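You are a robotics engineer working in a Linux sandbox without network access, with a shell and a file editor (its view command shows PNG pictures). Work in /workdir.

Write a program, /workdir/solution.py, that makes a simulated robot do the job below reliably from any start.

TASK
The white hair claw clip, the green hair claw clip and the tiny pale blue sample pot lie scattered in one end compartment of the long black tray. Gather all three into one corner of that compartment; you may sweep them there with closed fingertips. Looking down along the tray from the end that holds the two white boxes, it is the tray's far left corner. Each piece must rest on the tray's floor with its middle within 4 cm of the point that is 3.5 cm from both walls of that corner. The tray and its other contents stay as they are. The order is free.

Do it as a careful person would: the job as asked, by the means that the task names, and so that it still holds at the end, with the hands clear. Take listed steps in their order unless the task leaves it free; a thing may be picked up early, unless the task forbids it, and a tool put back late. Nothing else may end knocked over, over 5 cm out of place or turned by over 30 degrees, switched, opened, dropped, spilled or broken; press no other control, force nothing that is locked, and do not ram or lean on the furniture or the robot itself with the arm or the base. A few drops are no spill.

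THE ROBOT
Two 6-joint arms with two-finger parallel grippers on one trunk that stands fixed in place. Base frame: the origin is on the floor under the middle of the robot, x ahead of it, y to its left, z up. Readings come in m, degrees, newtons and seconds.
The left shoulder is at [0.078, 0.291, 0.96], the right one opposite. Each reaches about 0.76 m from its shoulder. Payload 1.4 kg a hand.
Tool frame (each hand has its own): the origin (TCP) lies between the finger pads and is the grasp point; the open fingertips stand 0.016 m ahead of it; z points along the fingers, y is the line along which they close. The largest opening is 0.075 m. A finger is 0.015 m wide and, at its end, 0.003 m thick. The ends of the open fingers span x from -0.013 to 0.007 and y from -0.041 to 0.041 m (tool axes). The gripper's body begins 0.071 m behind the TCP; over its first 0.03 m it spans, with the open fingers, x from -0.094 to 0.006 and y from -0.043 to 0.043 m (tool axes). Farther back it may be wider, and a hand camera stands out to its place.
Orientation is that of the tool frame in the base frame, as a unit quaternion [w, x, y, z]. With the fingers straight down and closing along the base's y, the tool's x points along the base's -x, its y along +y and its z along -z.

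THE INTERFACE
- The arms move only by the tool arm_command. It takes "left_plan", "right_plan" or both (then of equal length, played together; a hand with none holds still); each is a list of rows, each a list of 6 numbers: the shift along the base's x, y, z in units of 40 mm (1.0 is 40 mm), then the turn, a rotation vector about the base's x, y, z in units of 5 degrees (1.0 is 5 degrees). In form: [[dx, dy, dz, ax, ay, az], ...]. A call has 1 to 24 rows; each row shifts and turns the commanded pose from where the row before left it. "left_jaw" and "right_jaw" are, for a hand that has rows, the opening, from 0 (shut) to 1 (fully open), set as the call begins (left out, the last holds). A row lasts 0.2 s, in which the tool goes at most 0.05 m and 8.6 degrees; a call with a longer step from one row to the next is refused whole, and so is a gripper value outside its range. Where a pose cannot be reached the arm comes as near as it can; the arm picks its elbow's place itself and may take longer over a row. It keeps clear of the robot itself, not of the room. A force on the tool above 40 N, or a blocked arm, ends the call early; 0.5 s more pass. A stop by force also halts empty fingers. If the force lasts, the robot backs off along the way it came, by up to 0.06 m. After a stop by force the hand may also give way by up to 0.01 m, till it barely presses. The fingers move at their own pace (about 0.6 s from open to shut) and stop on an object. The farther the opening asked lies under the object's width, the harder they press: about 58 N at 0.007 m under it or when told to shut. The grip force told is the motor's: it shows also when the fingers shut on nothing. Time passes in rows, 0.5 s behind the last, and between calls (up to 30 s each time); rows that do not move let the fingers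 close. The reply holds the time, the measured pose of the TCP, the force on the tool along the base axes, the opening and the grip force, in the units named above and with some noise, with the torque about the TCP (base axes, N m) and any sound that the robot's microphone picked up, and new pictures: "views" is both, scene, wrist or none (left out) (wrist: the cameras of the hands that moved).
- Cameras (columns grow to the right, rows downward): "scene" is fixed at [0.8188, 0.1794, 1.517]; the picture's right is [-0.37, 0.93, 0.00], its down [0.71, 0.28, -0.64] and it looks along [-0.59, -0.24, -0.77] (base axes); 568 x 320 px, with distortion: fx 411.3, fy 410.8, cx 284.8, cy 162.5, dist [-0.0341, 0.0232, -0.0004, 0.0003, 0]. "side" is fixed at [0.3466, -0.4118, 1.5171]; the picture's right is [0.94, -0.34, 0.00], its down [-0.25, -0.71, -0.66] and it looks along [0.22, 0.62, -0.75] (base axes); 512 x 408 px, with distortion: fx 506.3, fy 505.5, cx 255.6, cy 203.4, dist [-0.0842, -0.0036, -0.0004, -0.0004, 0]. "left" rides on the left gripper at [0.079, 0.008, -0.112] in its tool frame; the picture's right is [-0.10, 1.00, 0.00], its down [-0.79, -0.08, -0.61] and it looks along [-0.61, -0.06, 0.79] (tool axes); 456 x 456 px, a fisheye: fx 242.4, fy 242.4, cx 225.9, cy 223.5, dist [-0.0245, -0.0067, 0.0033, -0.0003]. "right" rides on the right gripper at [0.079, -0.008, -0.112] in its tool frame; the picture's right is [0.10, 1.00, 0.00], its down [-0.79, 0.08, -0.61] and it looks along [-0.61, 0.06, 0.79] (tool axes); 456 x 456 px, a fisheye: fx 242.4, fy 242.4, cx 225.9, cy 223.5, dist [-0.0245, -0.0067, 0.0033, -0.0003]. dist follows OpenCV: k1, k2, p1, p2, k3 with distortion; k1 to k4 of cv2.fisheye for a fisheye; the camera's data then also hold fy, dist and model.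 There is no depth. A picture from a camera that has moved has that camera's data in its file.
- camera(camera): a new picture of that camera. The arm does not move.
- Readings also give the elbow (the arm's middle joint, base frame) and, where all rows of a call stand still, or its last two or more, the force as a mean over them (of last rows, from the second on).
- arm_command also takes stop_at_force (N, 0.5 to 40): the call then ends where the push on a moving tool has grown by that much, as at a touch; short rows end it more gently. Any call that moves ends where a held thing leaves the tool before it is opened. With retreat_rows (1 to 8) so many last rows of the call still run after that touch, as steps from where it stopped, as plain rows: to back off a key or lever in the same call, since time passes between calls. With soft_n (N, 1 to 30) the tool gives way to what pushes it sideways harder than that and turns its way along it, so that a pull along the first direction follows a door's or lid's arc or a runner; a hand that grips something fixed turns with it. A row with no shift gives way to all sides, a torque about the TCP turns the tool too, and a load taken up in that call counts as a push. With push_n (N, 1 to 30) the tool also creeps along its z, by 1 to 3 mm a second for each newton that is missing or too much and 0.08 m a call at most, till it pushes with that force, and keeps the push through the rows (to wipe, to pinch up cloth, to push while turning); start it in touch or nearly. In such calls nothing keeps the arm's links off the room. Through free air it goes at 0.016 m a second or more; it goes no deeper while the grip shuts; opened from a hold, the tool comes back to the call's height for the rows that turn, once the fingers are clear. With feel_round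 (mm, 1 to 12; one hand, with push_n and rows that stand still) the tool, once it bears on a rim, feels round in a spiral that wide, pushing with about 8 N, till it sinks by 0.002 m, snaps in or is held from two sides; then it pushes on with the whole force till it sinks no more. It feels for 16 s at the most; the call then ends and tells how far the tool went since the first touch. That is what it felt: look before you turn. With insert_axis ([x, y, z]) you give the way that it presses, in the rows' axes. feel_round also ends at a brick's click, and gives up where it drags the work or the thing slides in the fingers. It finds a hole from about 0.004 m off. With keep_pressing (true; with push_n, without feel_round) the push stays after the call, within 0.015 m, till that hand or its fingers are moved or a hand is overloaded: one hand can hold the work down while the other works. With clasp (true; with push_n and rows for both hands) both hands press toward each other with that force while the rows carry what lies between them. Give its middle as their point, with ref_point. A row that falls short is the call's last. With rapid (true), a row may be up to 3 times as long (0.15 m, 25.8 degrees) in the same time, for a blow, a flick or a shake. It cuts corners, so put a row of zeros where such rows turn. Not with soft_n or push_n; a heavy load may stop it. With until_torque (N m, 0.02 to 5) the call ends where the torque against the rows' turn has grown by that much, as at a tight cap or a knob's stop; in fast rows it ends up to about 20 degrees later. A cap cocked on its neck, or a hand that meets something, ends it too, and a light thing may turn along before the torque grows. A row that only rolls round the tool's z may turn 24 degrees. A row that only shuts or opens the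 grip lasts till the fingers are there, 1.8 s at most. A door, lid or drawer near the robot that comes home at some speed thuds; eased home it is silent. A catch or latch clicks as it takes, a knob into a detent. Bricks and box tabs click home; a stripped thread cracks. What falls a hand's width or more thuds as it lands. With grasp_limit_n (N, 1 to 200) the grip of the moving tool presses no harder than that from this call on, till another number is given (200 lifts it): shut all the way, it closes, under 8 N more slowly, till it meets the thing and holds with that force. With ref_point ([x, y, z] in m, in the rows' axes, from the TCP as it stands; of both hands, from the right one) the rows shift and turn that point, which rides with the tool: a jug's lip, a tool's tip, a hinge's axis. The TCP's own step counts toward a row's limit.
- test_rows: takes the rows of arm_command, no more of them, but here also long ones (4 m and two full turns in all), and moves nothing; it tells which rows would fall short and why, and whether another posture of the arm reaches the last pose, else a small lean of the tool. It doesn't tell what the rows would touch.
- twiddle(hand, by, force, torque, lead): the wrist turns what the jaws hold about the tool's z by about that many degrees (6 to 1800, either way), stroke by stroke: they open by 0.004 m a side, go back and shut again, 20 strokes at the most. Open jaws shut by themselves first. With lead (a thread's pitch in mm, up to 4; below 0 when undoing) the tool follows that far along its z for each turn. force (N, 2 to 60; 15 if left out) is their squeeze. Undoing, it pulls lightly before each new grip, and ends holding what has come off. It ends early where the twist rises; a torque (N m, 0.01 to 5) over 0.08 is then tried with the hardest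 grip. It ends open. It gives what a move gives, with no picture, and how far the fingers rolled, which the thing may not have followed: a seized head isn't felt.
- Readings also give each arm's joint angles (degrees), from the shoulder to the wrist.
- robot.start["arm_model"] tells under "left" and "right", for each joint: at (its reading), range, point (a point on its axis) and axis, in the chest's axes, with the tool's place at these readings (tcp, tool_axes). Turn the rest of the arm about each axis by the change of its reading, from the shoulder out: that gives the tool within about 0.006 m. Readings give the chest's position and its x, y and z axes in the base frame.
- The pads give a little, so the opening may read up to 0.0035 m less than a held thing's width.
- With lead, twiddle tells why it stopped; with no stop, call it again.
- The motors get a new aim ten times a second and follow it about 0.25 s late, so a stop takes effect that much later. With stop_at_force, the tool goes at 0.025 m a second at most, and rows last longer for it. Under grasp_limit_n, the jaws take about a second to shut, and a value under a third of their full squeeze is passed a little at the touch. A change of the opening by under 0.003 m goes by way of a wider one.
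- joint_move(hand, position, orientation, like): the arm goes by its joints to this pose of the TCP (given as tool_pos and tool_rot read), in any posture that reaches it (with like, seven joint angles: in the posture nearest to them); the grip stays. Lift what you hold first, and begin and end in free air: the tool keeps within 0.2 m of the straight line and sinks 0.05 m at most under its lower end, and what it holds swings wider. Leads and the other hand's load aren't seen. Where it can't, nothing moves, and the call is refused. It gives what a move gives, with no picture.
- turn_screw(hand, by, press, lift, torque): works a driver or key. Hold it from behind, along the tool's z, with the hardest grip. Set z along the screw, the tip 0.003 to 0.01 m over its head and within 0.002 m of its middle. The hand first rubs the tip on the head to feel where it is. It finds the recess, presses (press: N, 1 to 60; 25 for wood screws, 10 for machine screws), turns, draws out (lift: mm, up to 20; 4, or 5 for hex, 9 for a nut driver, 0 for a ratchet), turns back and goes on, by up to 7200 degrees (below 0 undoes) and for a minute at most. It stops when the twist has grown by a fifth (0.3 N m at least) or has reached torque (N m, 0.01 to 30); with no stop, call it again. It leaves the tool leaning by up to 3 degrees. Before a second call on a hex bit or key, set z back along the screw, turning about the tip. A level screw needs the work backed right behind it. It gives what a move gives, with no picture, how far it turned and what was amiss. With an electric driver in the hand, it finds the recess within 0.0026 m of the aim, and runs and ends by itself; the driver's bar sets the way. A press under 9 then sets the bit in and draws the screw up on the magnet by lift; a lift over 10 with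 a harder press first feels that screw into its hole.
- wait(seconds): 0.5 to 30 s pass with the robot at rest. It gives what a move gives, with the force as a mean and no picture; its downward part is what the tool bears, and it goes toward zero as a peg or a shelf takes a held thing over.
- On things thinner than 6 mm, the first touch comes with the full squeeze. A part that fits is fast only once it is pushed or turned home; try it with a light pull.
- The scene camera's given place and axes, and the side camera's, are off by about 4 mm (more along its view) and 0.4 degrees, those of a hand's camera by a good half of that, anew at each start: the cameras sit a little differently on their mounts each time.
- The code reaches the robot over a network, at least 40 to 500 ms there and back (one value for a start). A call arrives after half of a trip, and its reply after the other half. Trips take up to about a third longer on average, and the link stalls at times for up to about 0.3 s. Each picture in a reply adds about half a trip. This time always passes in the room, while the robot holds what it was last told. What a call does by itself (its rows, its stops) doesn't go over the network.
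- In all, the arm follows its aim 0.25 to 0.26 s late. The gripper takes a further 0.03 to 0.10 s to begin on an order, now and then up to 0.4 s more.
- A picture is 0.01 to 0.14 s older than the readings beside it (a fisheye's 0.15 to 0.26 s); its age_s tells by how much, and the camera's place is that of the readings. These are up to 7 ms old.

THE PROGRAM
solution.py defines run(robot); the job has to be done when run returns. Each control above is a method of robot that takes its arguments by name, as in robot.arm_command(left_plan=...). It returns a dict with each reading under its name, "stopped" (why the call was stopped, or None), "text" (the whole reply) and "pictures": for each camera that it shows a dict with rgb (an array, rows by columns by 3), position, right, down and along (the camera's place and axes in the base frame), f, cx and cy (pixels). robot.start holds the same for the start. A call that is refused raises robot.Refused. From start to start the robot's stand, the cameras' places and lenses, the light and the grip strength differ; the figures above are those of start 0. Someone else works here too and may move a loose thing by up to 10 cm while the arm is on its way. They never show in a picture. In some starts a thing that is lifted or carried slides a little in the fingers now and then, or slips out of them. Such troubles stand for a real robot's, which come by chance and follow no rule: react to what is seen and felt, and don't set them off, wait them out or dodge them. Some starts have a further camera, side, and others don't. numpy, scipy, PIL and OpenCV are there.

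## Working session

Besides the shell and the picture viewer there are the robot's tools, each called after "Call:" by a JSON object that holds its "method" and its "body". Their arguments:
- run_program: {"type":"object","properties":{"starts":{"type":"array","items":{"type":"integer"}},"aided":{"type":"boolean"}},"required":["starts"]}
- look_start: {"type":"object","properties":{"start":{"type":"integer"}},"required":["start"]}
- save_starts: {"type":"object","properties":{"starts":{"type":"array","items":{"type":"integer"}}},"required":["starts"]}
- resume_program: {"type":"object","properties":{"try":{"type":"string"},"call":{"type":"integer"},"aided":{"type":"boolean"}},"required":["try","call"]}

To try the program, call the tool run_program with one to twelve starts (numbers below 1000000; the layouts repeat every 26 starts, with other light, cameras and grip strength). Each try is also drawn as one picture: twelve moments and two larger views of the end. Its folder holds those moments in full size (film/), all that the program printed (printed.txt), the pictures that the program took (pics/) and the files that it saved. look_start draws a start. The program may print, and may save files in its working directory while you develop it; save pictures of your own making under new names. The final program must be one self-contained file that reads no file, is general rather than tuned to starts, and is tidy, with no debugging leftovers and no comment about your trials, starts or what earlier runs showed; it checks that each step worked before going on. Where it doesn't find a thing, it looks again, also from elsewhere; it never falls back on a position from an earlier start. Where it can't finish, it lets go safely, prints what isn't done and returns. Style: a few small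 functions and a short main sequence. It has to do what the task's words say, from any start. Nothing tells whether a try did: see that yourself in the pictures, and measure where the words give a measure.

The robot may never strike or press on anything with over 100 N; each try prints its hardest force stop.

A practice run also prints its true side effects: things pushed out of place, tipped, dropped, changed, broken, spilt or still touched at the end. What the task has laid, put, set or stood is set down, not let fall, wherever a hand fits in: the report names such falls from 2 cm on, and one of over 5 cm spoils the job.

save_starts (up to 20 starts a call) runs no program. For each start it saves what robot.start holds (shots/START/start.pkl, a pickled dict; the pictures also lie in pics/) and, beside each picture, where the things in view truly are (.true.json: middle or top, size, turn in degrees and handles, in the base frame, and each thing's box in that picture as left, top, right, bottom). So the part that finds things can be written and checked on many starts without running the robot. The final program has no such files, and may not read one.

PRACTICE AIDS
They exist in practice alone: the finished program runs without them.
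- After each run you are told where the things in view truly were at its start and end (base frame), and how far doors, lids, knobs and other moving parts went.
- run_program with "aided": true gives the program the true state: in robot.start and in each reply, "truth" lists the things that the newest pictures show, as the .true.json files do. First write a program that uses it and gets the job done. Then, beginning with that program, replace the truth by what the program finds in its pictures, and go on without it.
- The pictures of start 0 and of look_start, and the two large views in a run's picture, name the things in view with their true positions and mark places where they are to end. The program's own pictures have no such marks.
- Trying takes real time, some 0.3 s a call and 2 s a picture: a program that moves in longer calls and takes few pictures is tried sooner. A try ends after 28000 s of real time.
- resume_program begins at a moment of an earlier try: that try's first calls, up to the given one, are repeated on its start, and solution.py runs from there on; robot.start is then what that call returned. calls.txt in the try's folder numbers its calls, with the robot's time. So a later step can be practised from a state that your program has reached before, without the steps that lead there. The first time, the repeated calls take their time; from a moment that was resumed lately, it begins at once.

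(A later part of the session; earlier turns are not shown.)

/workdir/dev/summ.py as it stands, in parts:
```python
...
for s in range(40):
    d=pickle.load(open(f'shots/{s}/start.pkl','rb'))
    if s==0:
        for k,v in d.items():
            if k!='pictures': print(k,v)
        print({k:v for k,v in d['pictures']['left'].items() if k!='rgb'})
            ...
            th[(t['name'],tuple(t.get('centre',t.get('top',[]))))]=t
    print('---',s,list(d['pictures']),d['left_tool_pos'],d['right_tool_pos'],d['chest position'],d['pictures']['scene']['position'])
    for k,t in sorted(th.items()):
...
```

View /workdir/pics/m_scene.png

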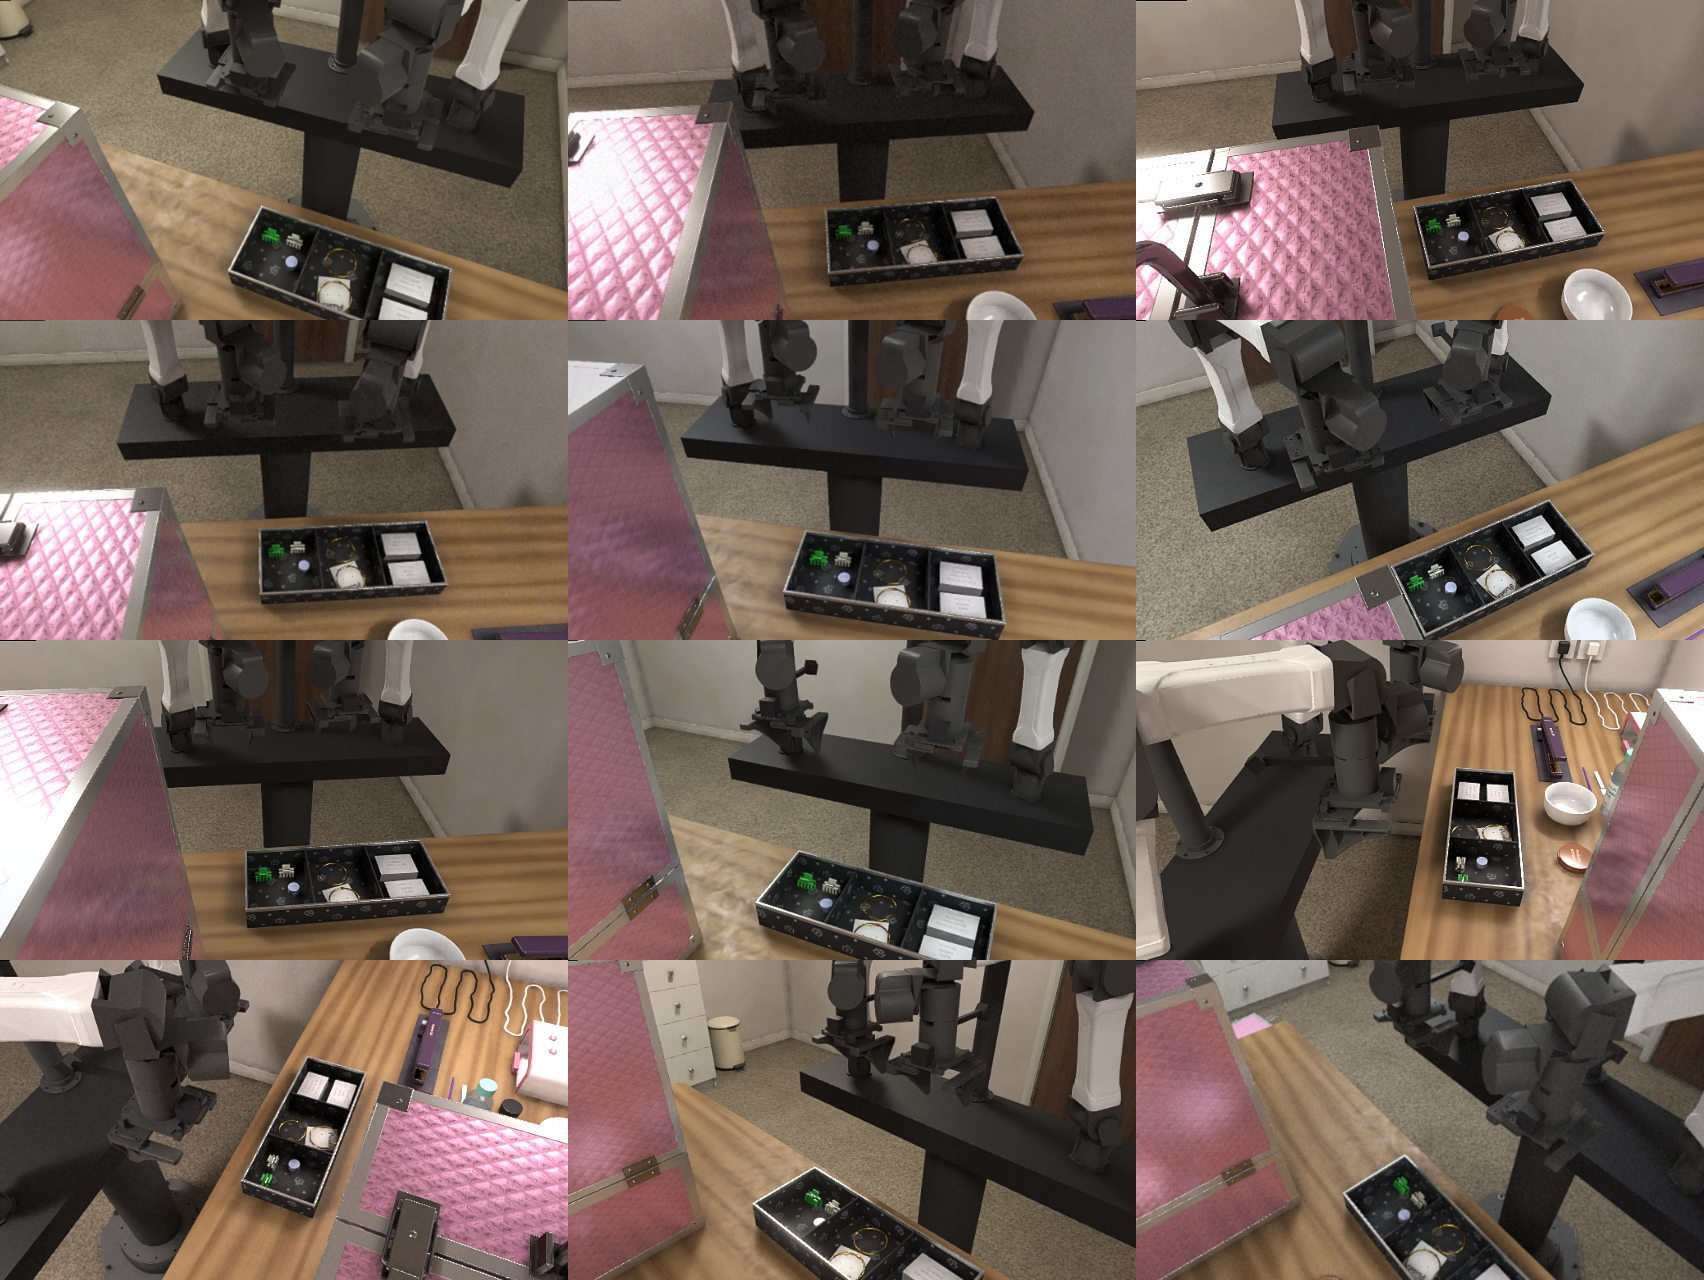

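View /workdir/pics/m_side.png

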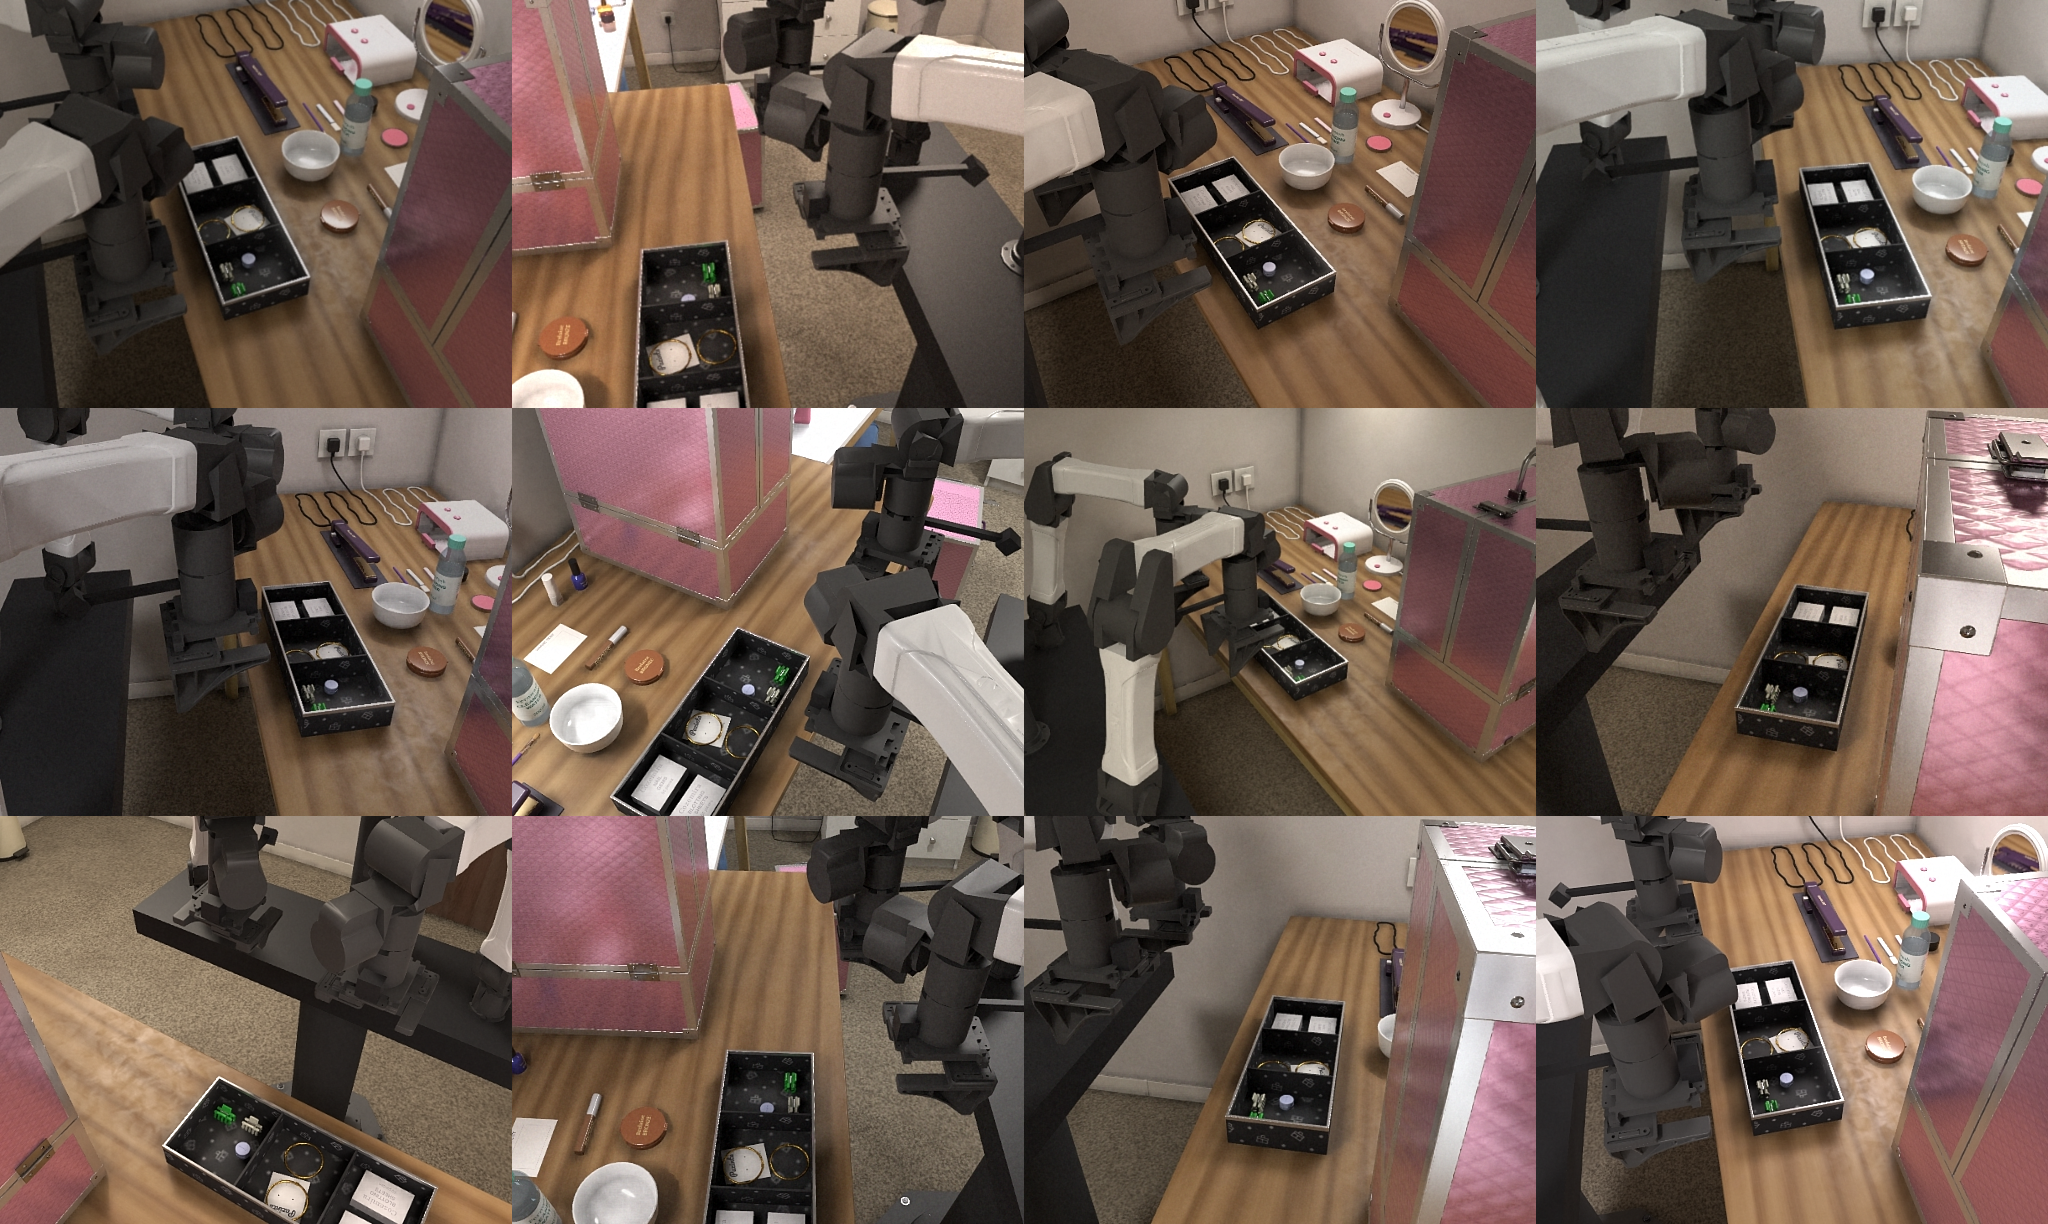

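View /workdir/pics/m_r.png

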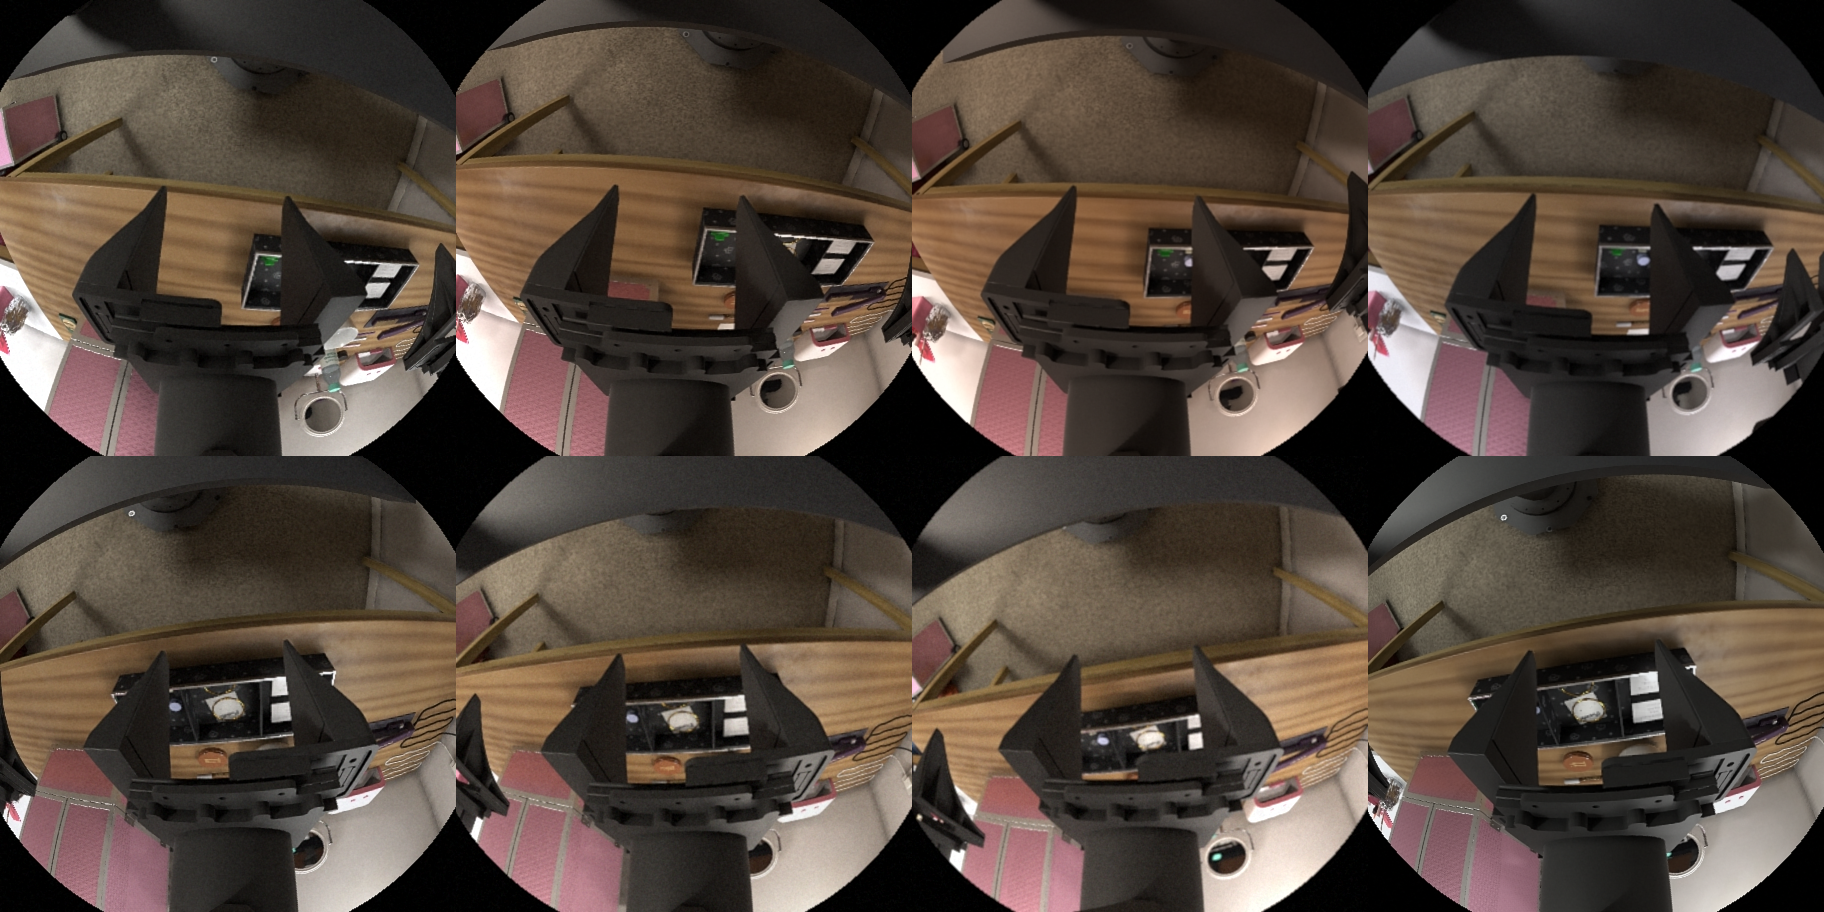

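```bash
cd /workdir; python3 - <<'E'
import cv2,numpy as np
def z(f,x0,y0,x1,y1,s,g=0.55):
    i=cv2.imread(f)[y0:y1,x0:x1]
    i=(255*(i/255.)**g).astype(np.uint8)
    return cv2.resize(i,None,fx=s,fy=s,interpolation=cv2.INTER_CUBIC)
a=z('shots/1/pics/000_right.png',50,170,390,380,4)
b=z('shots/4/pics/000_side.png',130,160,300,320,4)
c=z('shots/23/pics/000_side.png',10,110,180,270,4)
cv2.imwrite('pics/z.png',np.vstack([a,np.hstack([b,c])]))
i=cv2.imread('start0/pics/000_side.png')[230:330,200:512]
cv2.imwrite('pics/z2.png',cv2.resize(i,None,fx=4,fy=4,interpolation=cv2.INTER_CUBIC))
E
python3 - <<'E'
import json,glob
seen={}
for s in [1,5,9,13,17,27,31,35,39]:
  for f in glob.glob(f'/workdir/shots/{s}/pics/*.true.json'):
    for t in json.load(open(f))['things']:
        t.pop('box',None); seen[(t['name'],str(t.get('centre')))]=t
for t in seen.values(): print(t)
E
```

```text
{'name': 'lift-out tray lash compartment', 'top': [0.5, -0.069, 0.803], 'size': [0.108, 0.134], 'yaw': -90.0}
{'name': 'hair claw clip', 'centre': [0.459, -0.095, 0.816], 'size': [0.033, 0.01, 0.025], 'yaw': -90.0, 'tilt': 0, 'foot_top_z': [0.803, 0.828]}
{'name': 'hair claw clip', 'centre': [0.453, -0.049, 0.815], 'size': [0.031, 0.009, 0.024], 'yaw': -90.0, 'tilt': 0, 'foot_top_z': [0.803, 0.827]}
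{'name': 'hair claw jaw', 'centre': [0.47, -0.095, 0.813], 'moves': 'turns', 'axis': [0.0, -1.0, 0.0], 'pivot': [0.464, -0.095, 0.82], 'now': -0.0, 'shut_open': [0.0, 50.0]}
{'name': 'hoop earring', 'centre': [0.463, 0.045, 0.805], 'size': [0.06, 0.06, 0.003], 'yaw': -80.0, 'tilt': 0, 'foot_top_z': [0.803, 0.806]}
{'name': 'hair claw jaw', 'centre': [0.463, -0.049, 0.812], 'moves': 'turns', 'axis': [0.0, -1.0, 0.0], 'pivot': [0.458, -0.049, 0.819], 'now': -0.0, 'shut_open': [0.0, 50.0]}
{'name': 'blotting sheet box', 'centre': [0.466, 0.169, 0.814], 'size': [0.074, 0.05, 0.022], 'yaw': -91.0, 'tilt': 0, 'foot_top_z': [0.803, 0.825]}
{'name': 'lift-out tray', 'centre': [0.5, 0.05, 0.826], 'size': [0.356, 0.143, 0.052], 'yaw': -90.0, 'tilt': 0, 'foot_top_z': [0.8, 0.852]}
{'name': 'sample pot lid', 'centre': [0.5, -0.039, 0.814], 'size': [0.022, 0.022, 0.007], 'yaw': -90.0, 'tilt': 0, 'foot_top_z': [0.811, 0.818]}
{'name': 'earring card', 'centre': [0.528, 0.05, 0.803], 'size': [0.056, 0.066, 0.001], 'yaw': -76.0, 'tilt': 0, 'foot_top_z': [0.803, 0.804]}
{'name': 'hoop earring', 'centre': [0.531, 0.054, 0.805], 'size': [0.062, 0.062, 0.003], 'yaw': 180.0, 'tilt': 0, 'foot_top_z': [0.804, 0.807]}
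{'name': 'nail gem box', 'centre': [0.534, 0.169, 0.814], 'size': [0.074, 0.05, 0.022], 'yaw': -89.0, 'tilt': 0, 'foot_top_z': [0.803, 0.825]}
{'name': 'sample pot', 'centre': [0.5, -0.039, 0.808], 'size': [0.022, 0.022, 0.011], 'yaw': -90.0, 'tilt': 0, 'foot_top_z': [0.803, 0.814]}
```

View /workdir/pics/z.png

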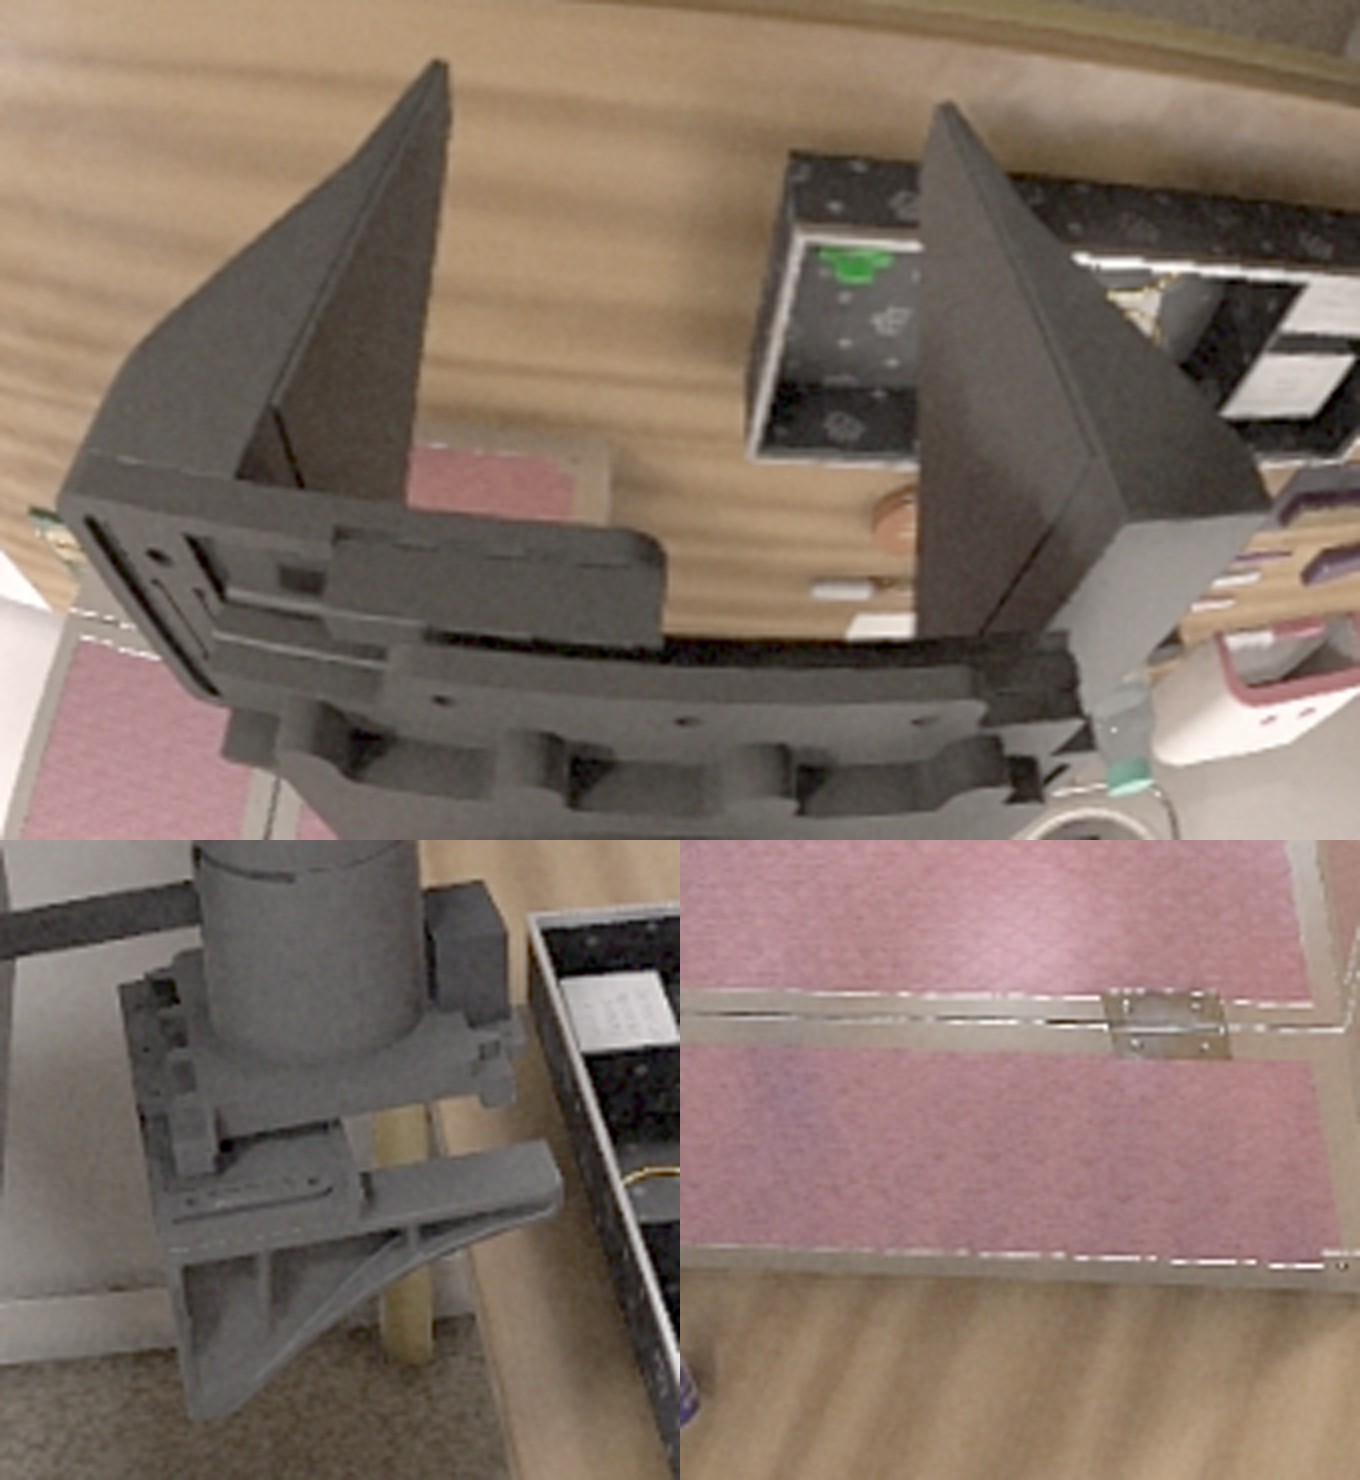

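View /workdir/pics/z2.png

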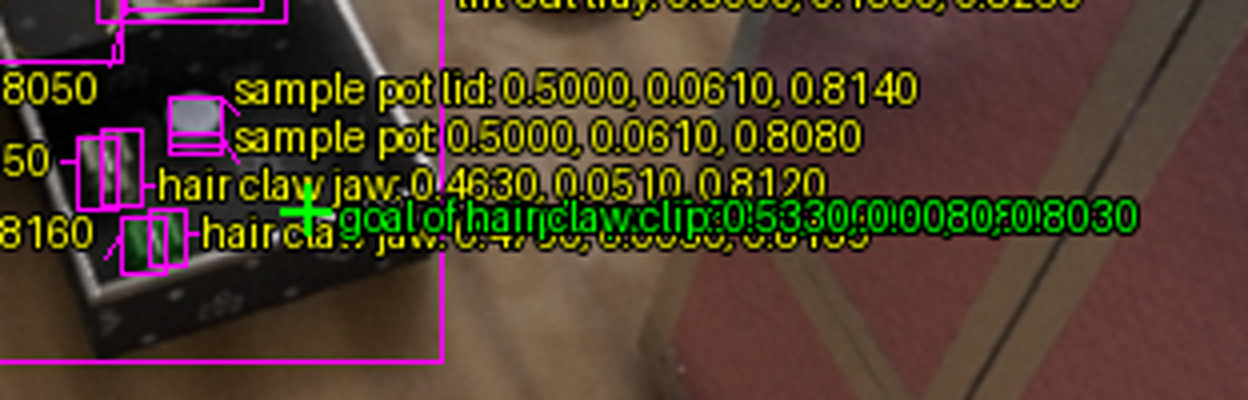

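```bash
cd /workdir; cat > dev/kin.py <<'E'
import pickle,numpy as np
from scipy.spatial.transform import Rotation as Rot
from scipy.optimize import least_squares
st=pickle.load(open('/workdir/shots/1/start.pkl','rb'))
chest=np.array(st['chest position'])
def fk(hand,q,pts=False):
    m=st['arm_model'][hand]
    R=np.eye(3);t=np.zeros(3);P=[]
    for a,p,q0,qq in zip(m['axis'],m['point'],m['at'],q):
        a=np.array(a);p=np.array(p)
        P.append(R@p+t+chest)
        Rj=Rot.from_rotvec(a*np.radians(qq-q0)).as_matrix()
        t=t+R@(p-Rj@p);R=R@Rj
    out=(R@np.array(m['tcp'])+t+chest,R@np.array(m['tool_axes']).T)
    return out+(np.array(P),) if pts else out
def ik(hand,p,R,q0=None):
    m=st['arm_model'][hand];idx=[0,1,3,4,5,6]
    rg=np.array(m['range'])[idx]
    def full(x):
        q=np.zeros(7);q[idx]=x;return q
    def f(x):
        pp,RR=fk(hand,full(x))
        return np.r_[pp-p,0.2*Rot.from_matrix(RR@R.T).as_rotvec()]
    x0=np.array(m['at'] if q0 is None else q0)[idx]
    r=least_squares(f,np.clip(x0,rg[:,0]+1,rg[:,1]-1),bounds=(rg[:,0],rg[:,1]))
    return full(r.x),np.linalg.norm(r.fun)
DOWN=np.diag([-1.,1,-1])
def ori(yaw,pitch,roll=0):
    return Rot.from_euler('ZYX',[yaw,-pitch,roll],degrees=True).as_matrix()@DOWN
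if __name__=='__main__':
    np.set_printoptions(precision=0,suppress=True)
    for hand,ps in [('right',[(0.44,-0.05),(0.52,-0.09),(0.49,-0.02),(0.57,-0.09),(0.54,-0.02),(0.49,0.03)]),('left',[(0.44,0.05),(0.52,0.0),(0.49,0.08),(0.52,-0.05),(0.49,0.03),(0.54,-0.02)])]:
        for p in ps:
            s=''
            for yaw in [-120,-90,-60,-30,0,30,60,90,120]:
                best=None
                for tilt in range(0,50,4):
                    b=np.array(p)-[0.06,0.3 if hand=='left' else -0.3];b/=np.linalg.norm(b)
                    R=Rot.from_rotvec(np.radians(tilt)*np.array([b[1],-b[0],0])).as_matrix()@ori(yaw,0)
                    q,e=ik(hand,np.r_[p,0.806]-R[:,2]*0.016,R)
                    if e<1e-4 and q[3]<155: best=tilt;break
                s+=f' {yaw}:{best}'
            print(hand,p,s)
E
python3 dev/kin.py
```

```text
right (0.44, -0.05)  -120:None -90:None -60:0 -30:0 0:0 30:0 60:0 90:0 120:0
right (0.52, -0.09)  -120:None -90:0 -60:0 -30:4 0:8 30:8 60:4 90:0 120:0
right (0.49, -0.02)  -120:None -90:None -60:0 -30:4 0:8 30:8 60:8 90:4 120:0
right (0.57, -0.09)  -120:None -90:4 -60:8 -30:12 0:16 30:16 60:16 90:12 120:8
right (0.54, -0.02)  -120:None -90:4 -60:8 -30:12 0:16 30:20 60:16 90:12 120:8
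right (0.49, 0.03)  -120:None -90:None -60:4 -30:8 0:12 30:16 60:16 90:12 120:8
left (0.44, 0.05)  -120:0 -90:0 -60:0 -30:0 0:0 30:0 60:0 90:20 120:None
left (0.52, 0.0)  -120:8 -90:12 -60:16 -30:16 0:16 30:12 60:8 90:None 120:None
left (0.49, 0.08)  -120:0 -90:0 -60:0 -30:4 0:0 30:0 60:0 90:0 120:None
left (0.52, -0.05)  -120:16 -90:20 -60:24 -30:24 0:20 30:16 60:12 90:None 120:None
left (0.49, 0.03)  -120:0 -90:4 -60:8 -30:8 0:8 30:4 60:0 90:0 120:None
left (0.54, -0.02)  -120:16 -90:20 -60:20 -30:24 0:20 30:16 60:12 90:None 120:None
```

```bash
cd /workdir; cat > dev/cam.py <<'E'
import numpy as np,cv2,json
def proj_cam(c,P):
    P=np.asarray(P,float);d=c['dist']
    if c['model']=='fisheye':
        r=np.hypot(P[...,0],P[...,1])+1e-12;th=np.arctan2(r,P[...,2]);t2=th*th
        s=th*(1+t2*(d[0]+t2*(d[1]+t2*(d[2]+t2*d[3]))))/r
        x=P[...,0]*s;y=P[...,1]*s
    else:
        a=P[...,0]/P[...,2];b=P[...,1]/P[...,2];r2=a*a+b*b
        k=1+r2*(d[0]+r2*(d[1]+r2*d[4]))
        x=a*k+2*d[2]*a*b+d[3]*(r2+2*a*a);y=b*k+d[2]*(r2+2*b*b)+2*d[3]*a*b
    return np.stack([c['f']*x+c['cx'],c['fy']*y+c['cy']],-1)
def proj(c,P):
    R=np.array([c['right'],c['down'],c['along']])
    return proj_cam(c,(np.asarray(P)-c['position'])@R.T)
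def load(png):
    c=json.load(open(png[:-4]+'.json'));c['rgb']=cv2.imread(png)[...,::-1].copy()
    for k in ['position','right','down','along','dist']: c[k]=np.array(c[k])
    return c
def warp(c,P):
    uv=proj(c,P).astype(np.float32)
    return cv2.remap(c['rgb'],uv[...,0],uv[...,1],cv2.INTER_CUBIC)
E
cat > dev/finger.py <<'E'
import sys;sys.path.insert(0,'dev')
from cam import *
import pickle
from scipy.spatial.transform import Rotation as Rot
st=pickle.load(open('shots/1/start.pkl','rb'))
c=st['pictures']['right'];q=st['right_tool_rot'];R=Rot.from_quat(q,scalar_first=True).as_matrix();p=np.array(st['right_tool_pos'])
print(R.T@(c['position']-p), R.T@c['along'])
s=0.0002
def panel(kind,val,u0,u1):
    u,z=np.meshgrid(np.arange(u0,u1,s),np.arange(-0.08,0.03,s))
    P=np.stack([u,0*u+val,z] if kind=='y' else [0*u+val,u,z],-1)
    im=warp(c,P@R.T+p);im=(255*(im/255.)**0.5).astype(np.uint8)[...,::-1].copy()
    for k in np.arange(u0,u1,0.01):
        x=int(round((k-u0)/s));im[::4,x]=(0,255,255);cv2.putText(im,f'{k*1000:.0f}',(x,12),0,0.4,(0,0,255))
    for k in np.arange(-0.08,0.03,0.01):
        y=int(round((k+0.08)/s));im[y,::4]=(0,255,255);cv2.putText(im,f'{k*1000:.0f}',(0,y),0,0.4,(0,0,255))
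    return im
cv2.imwrite('pics/z.png',np.hstack([panel('y',0.0375,-0.08,0.03),panel('y',-0.0375,-0.08,0.03),panel('x',0.006,-0.07,0.07)]))
for s in range(0,12):
    st=pickle.load(open(f'shots/{s}/start.pkl','rb'))
    for h in ['left','right']:
        c=st['pictures'][h];q=st[h+'_tool_rot'];R=Rot.from_quat(q,scalar_first=True).as_matrix();p=np.array(st[h+'_tool_pos'])
        print(s,h,(R.T@(c['position']-p)).round(4), (R.T@c['along']).round(3),c['f'],c['cx'],c['cy'],c['rgb'].shape,st['pictures']['scene']['rgb'].shape,st['pictures']['scene']['f'])
E
python3 dev/finger.py
```

```text
[ 0.07978979 -0.00824831 -0.11169116] [-0.60973856  0.05959164  0.79034634]Traceback (most recent call last):
  File "/workdir/dev/finger.py", line 18, in <module>
    cv2.imwrite('pics/z.png',np.hstack([panel('y',0.0375,-0.08,0.03),panel('y',-0.0375,-0.08,0.03),panel('x',0.006,-0.07,0.07)]))
                                                                                                   ~~~~~^^^^^^^^^^^^^^^^^^^^^^
  File "/workdir/dev/finger.py", line 14, in panel
    x=int(round((k-u0)/s));im[::4,x]=(0,255,255);cv2.putText(im,f'{k*1000:.0f}',(x,12),0,0.4,(0,0,255))
                           ~~^^^^^^^
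IndexError: index 700 is out of bounds for axis 1 with size 700
```

View /workdir/pics/z.png

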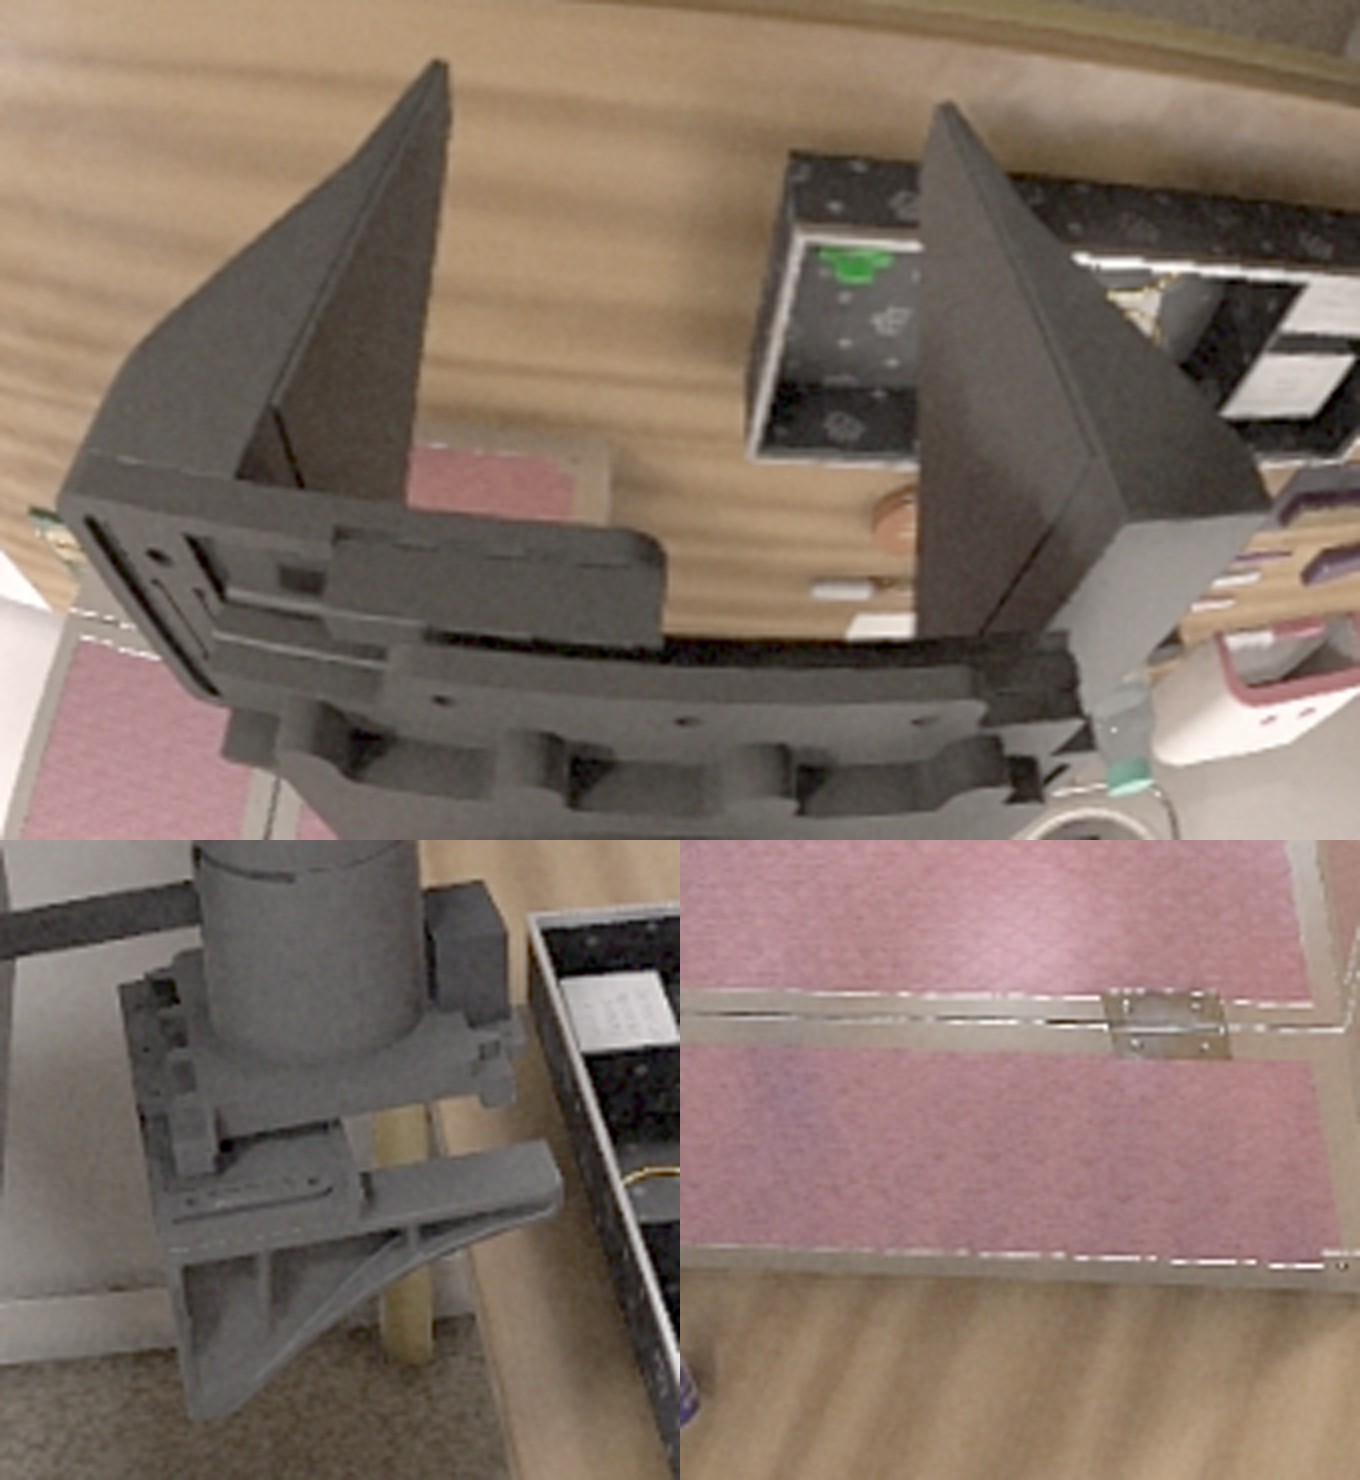

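```bash
cd /workdir; sed -i 's/np.arange(u0,u1,0.01)/np.arange(u0,u1-0.001,0.01)/; s/np.arange(-0.08,0.03,0.01)/np.arange(-0.08,0.029,0.01)/' dev/finger.py; python3 dev/finger.py
```

```text
[ 0.07978979 -0.00824831 -0.11169116] [-0.60973856  0.05959164  0.79034634]
0 left [ 0.0796  0.0076 -0.1114] [-0.608 -0.058  0.792] 242.4 225.9 223.5 (456, 456, 3) (320, 568, 3) 411.3
0 right [ 0.0791 -0.008  -0.1116] [-0.608  0.059  0.792] 242.4 225.9 223.5 (456, 456, 3) (320, 568, 3) 411.3
1 left [ 0.0796  0.0078 -0.1111] [-0.61  -0.059  0.79 ] 242.4 225.9 223.5 (456, 456, 3) (320, 568, 3) 373.6
1 right [ 0.0798 -0.0082 -0.1117] [-0.61  0.06  0.79] 242.4 225.9 223.5 (456, 456, 3) (320, 568, 3) 373.6
2 left [ 0.0795  0.0076 -0.1112] [-0.61  -0.061  0.79 ] 242.4 225.9 223.5 (456, 456, 3) (320, 568, 3) 367.9
2 right [ 0.0794 -0.0075 -0.1114] [-0.609  0.06   0.791] 242.4 225.9 223.5 (456, 456, 3) (320, 568, 3) 367.9
3 left [ 0.0797  0.008  -0.1114] [-0.608 -0.061  0.792] 242.4 225.9 223.5 (456, 456, 3) (320, 568, 3) 376.6
3 right [ 0.0793 -0.0078 -0.1118] [-0.609  0.059  0.791] 242.4 225.9 223.5 (456, 456, 3) (320, 568, 3) 376.6
4 left [ 0.0799  0.0079 -0.1111] [-0.609 -0.058  0.791] 242.4 225.9 223.5 (456, 456, 3) (320, 568, 3) 390.3
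4 right [ 0.079  -0.0082 -0.1116] [-0.608  0.06   0.791] 242.4 225.9 223.5 (456, 456, 3) (320, 568, 3) 390.3
5 left [ 0.0794  0.0076 -0.111 ] [-0.609 -0.06   0.791] 242.4 225.9 223.5 (456, 456, 3) (320, 568, 3) 415.0
5 right [ 0.0799 -0.0076 -0.1116] [-0.608  0.06   0.791] 242.4 225.9 223.5 (456, 456, 3) (320, 568, 3) 415.0
6 left [ 0.0795  0.0079 -0.1109] [-0.609 -0.059  0.791] 242.4 225.9 223.5 (456, 456, 3) (320, 568, 3) 382.7
6 right [ 0.0801 -0.0082 -0.1116] [-0.608  0.059  0.791] 242.4 225.9 223.5 (456, 456, 3) (320, 568, 3) 382.7
7 left [ 0.0795  0.008  -0.1113] [-0.61  -0.058  0.79 ] 242.4 225.9 223.5 (456, 456, 3) (320, 568, 3) 415.0
7 right [ 0.0795 -0.0083 -0.1115] [-0.609  0.058  0.791] 242.4 225.9 223.5 (456, 456, 3) (320, 568, 3) 415.0
8 left [ 0.0798  0.0076 -0.1111] [-0.61  -0.059  0.79 ] 242.4 225.9 223.5 (456, 456, 3) (320, 568, 3) 384.8
8 right [ 0.0793 -0.0076 -0.1116] [-0.61  0.06  0.79] 242.4 225.9 223.5 (456, 456, 3) (320, 568, 3) 384.8
9 left [ 0.0797  0.0081 -0.1112] [-0.61  -0.06   0.791] 242.4 225.9 223.5 (456, 456, 3) (320, 568, 3) 415.0
9 right [ 0.0793 -0.0084 -0.1115] [-0.609  0.06   0.791] 242.4 225.9 223.5 (456, 456, 3) (320, 568, 3) 415.0
10 left [ 0.0798  0.0082 -0.1111] [-0.608 -0.06   0.792] 242.4 225.9 223.5 (456, 456, 3) (320, 568, 3) 415.0
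10 right [ 0.0791 -0.0077 -0.1115] [-0.609  0.06   0.791] 242.4 225.9 223.5 (456, 456, 3) (320, 568, 3) 415.0
11 left [ 0.079   0.008  -0.1114] [-0.611 -0.06   0.79 ] 242.4 225.9 223.5 (456, 456, 3) (320, 568, 3) 378.7
11 right [ 0.0798 -0.0078 -0.1116] [-0.611  0.059  0.789] 242.4 225.9 223.5 (456, 456, 3) (320, 568, 3) 378.7
```

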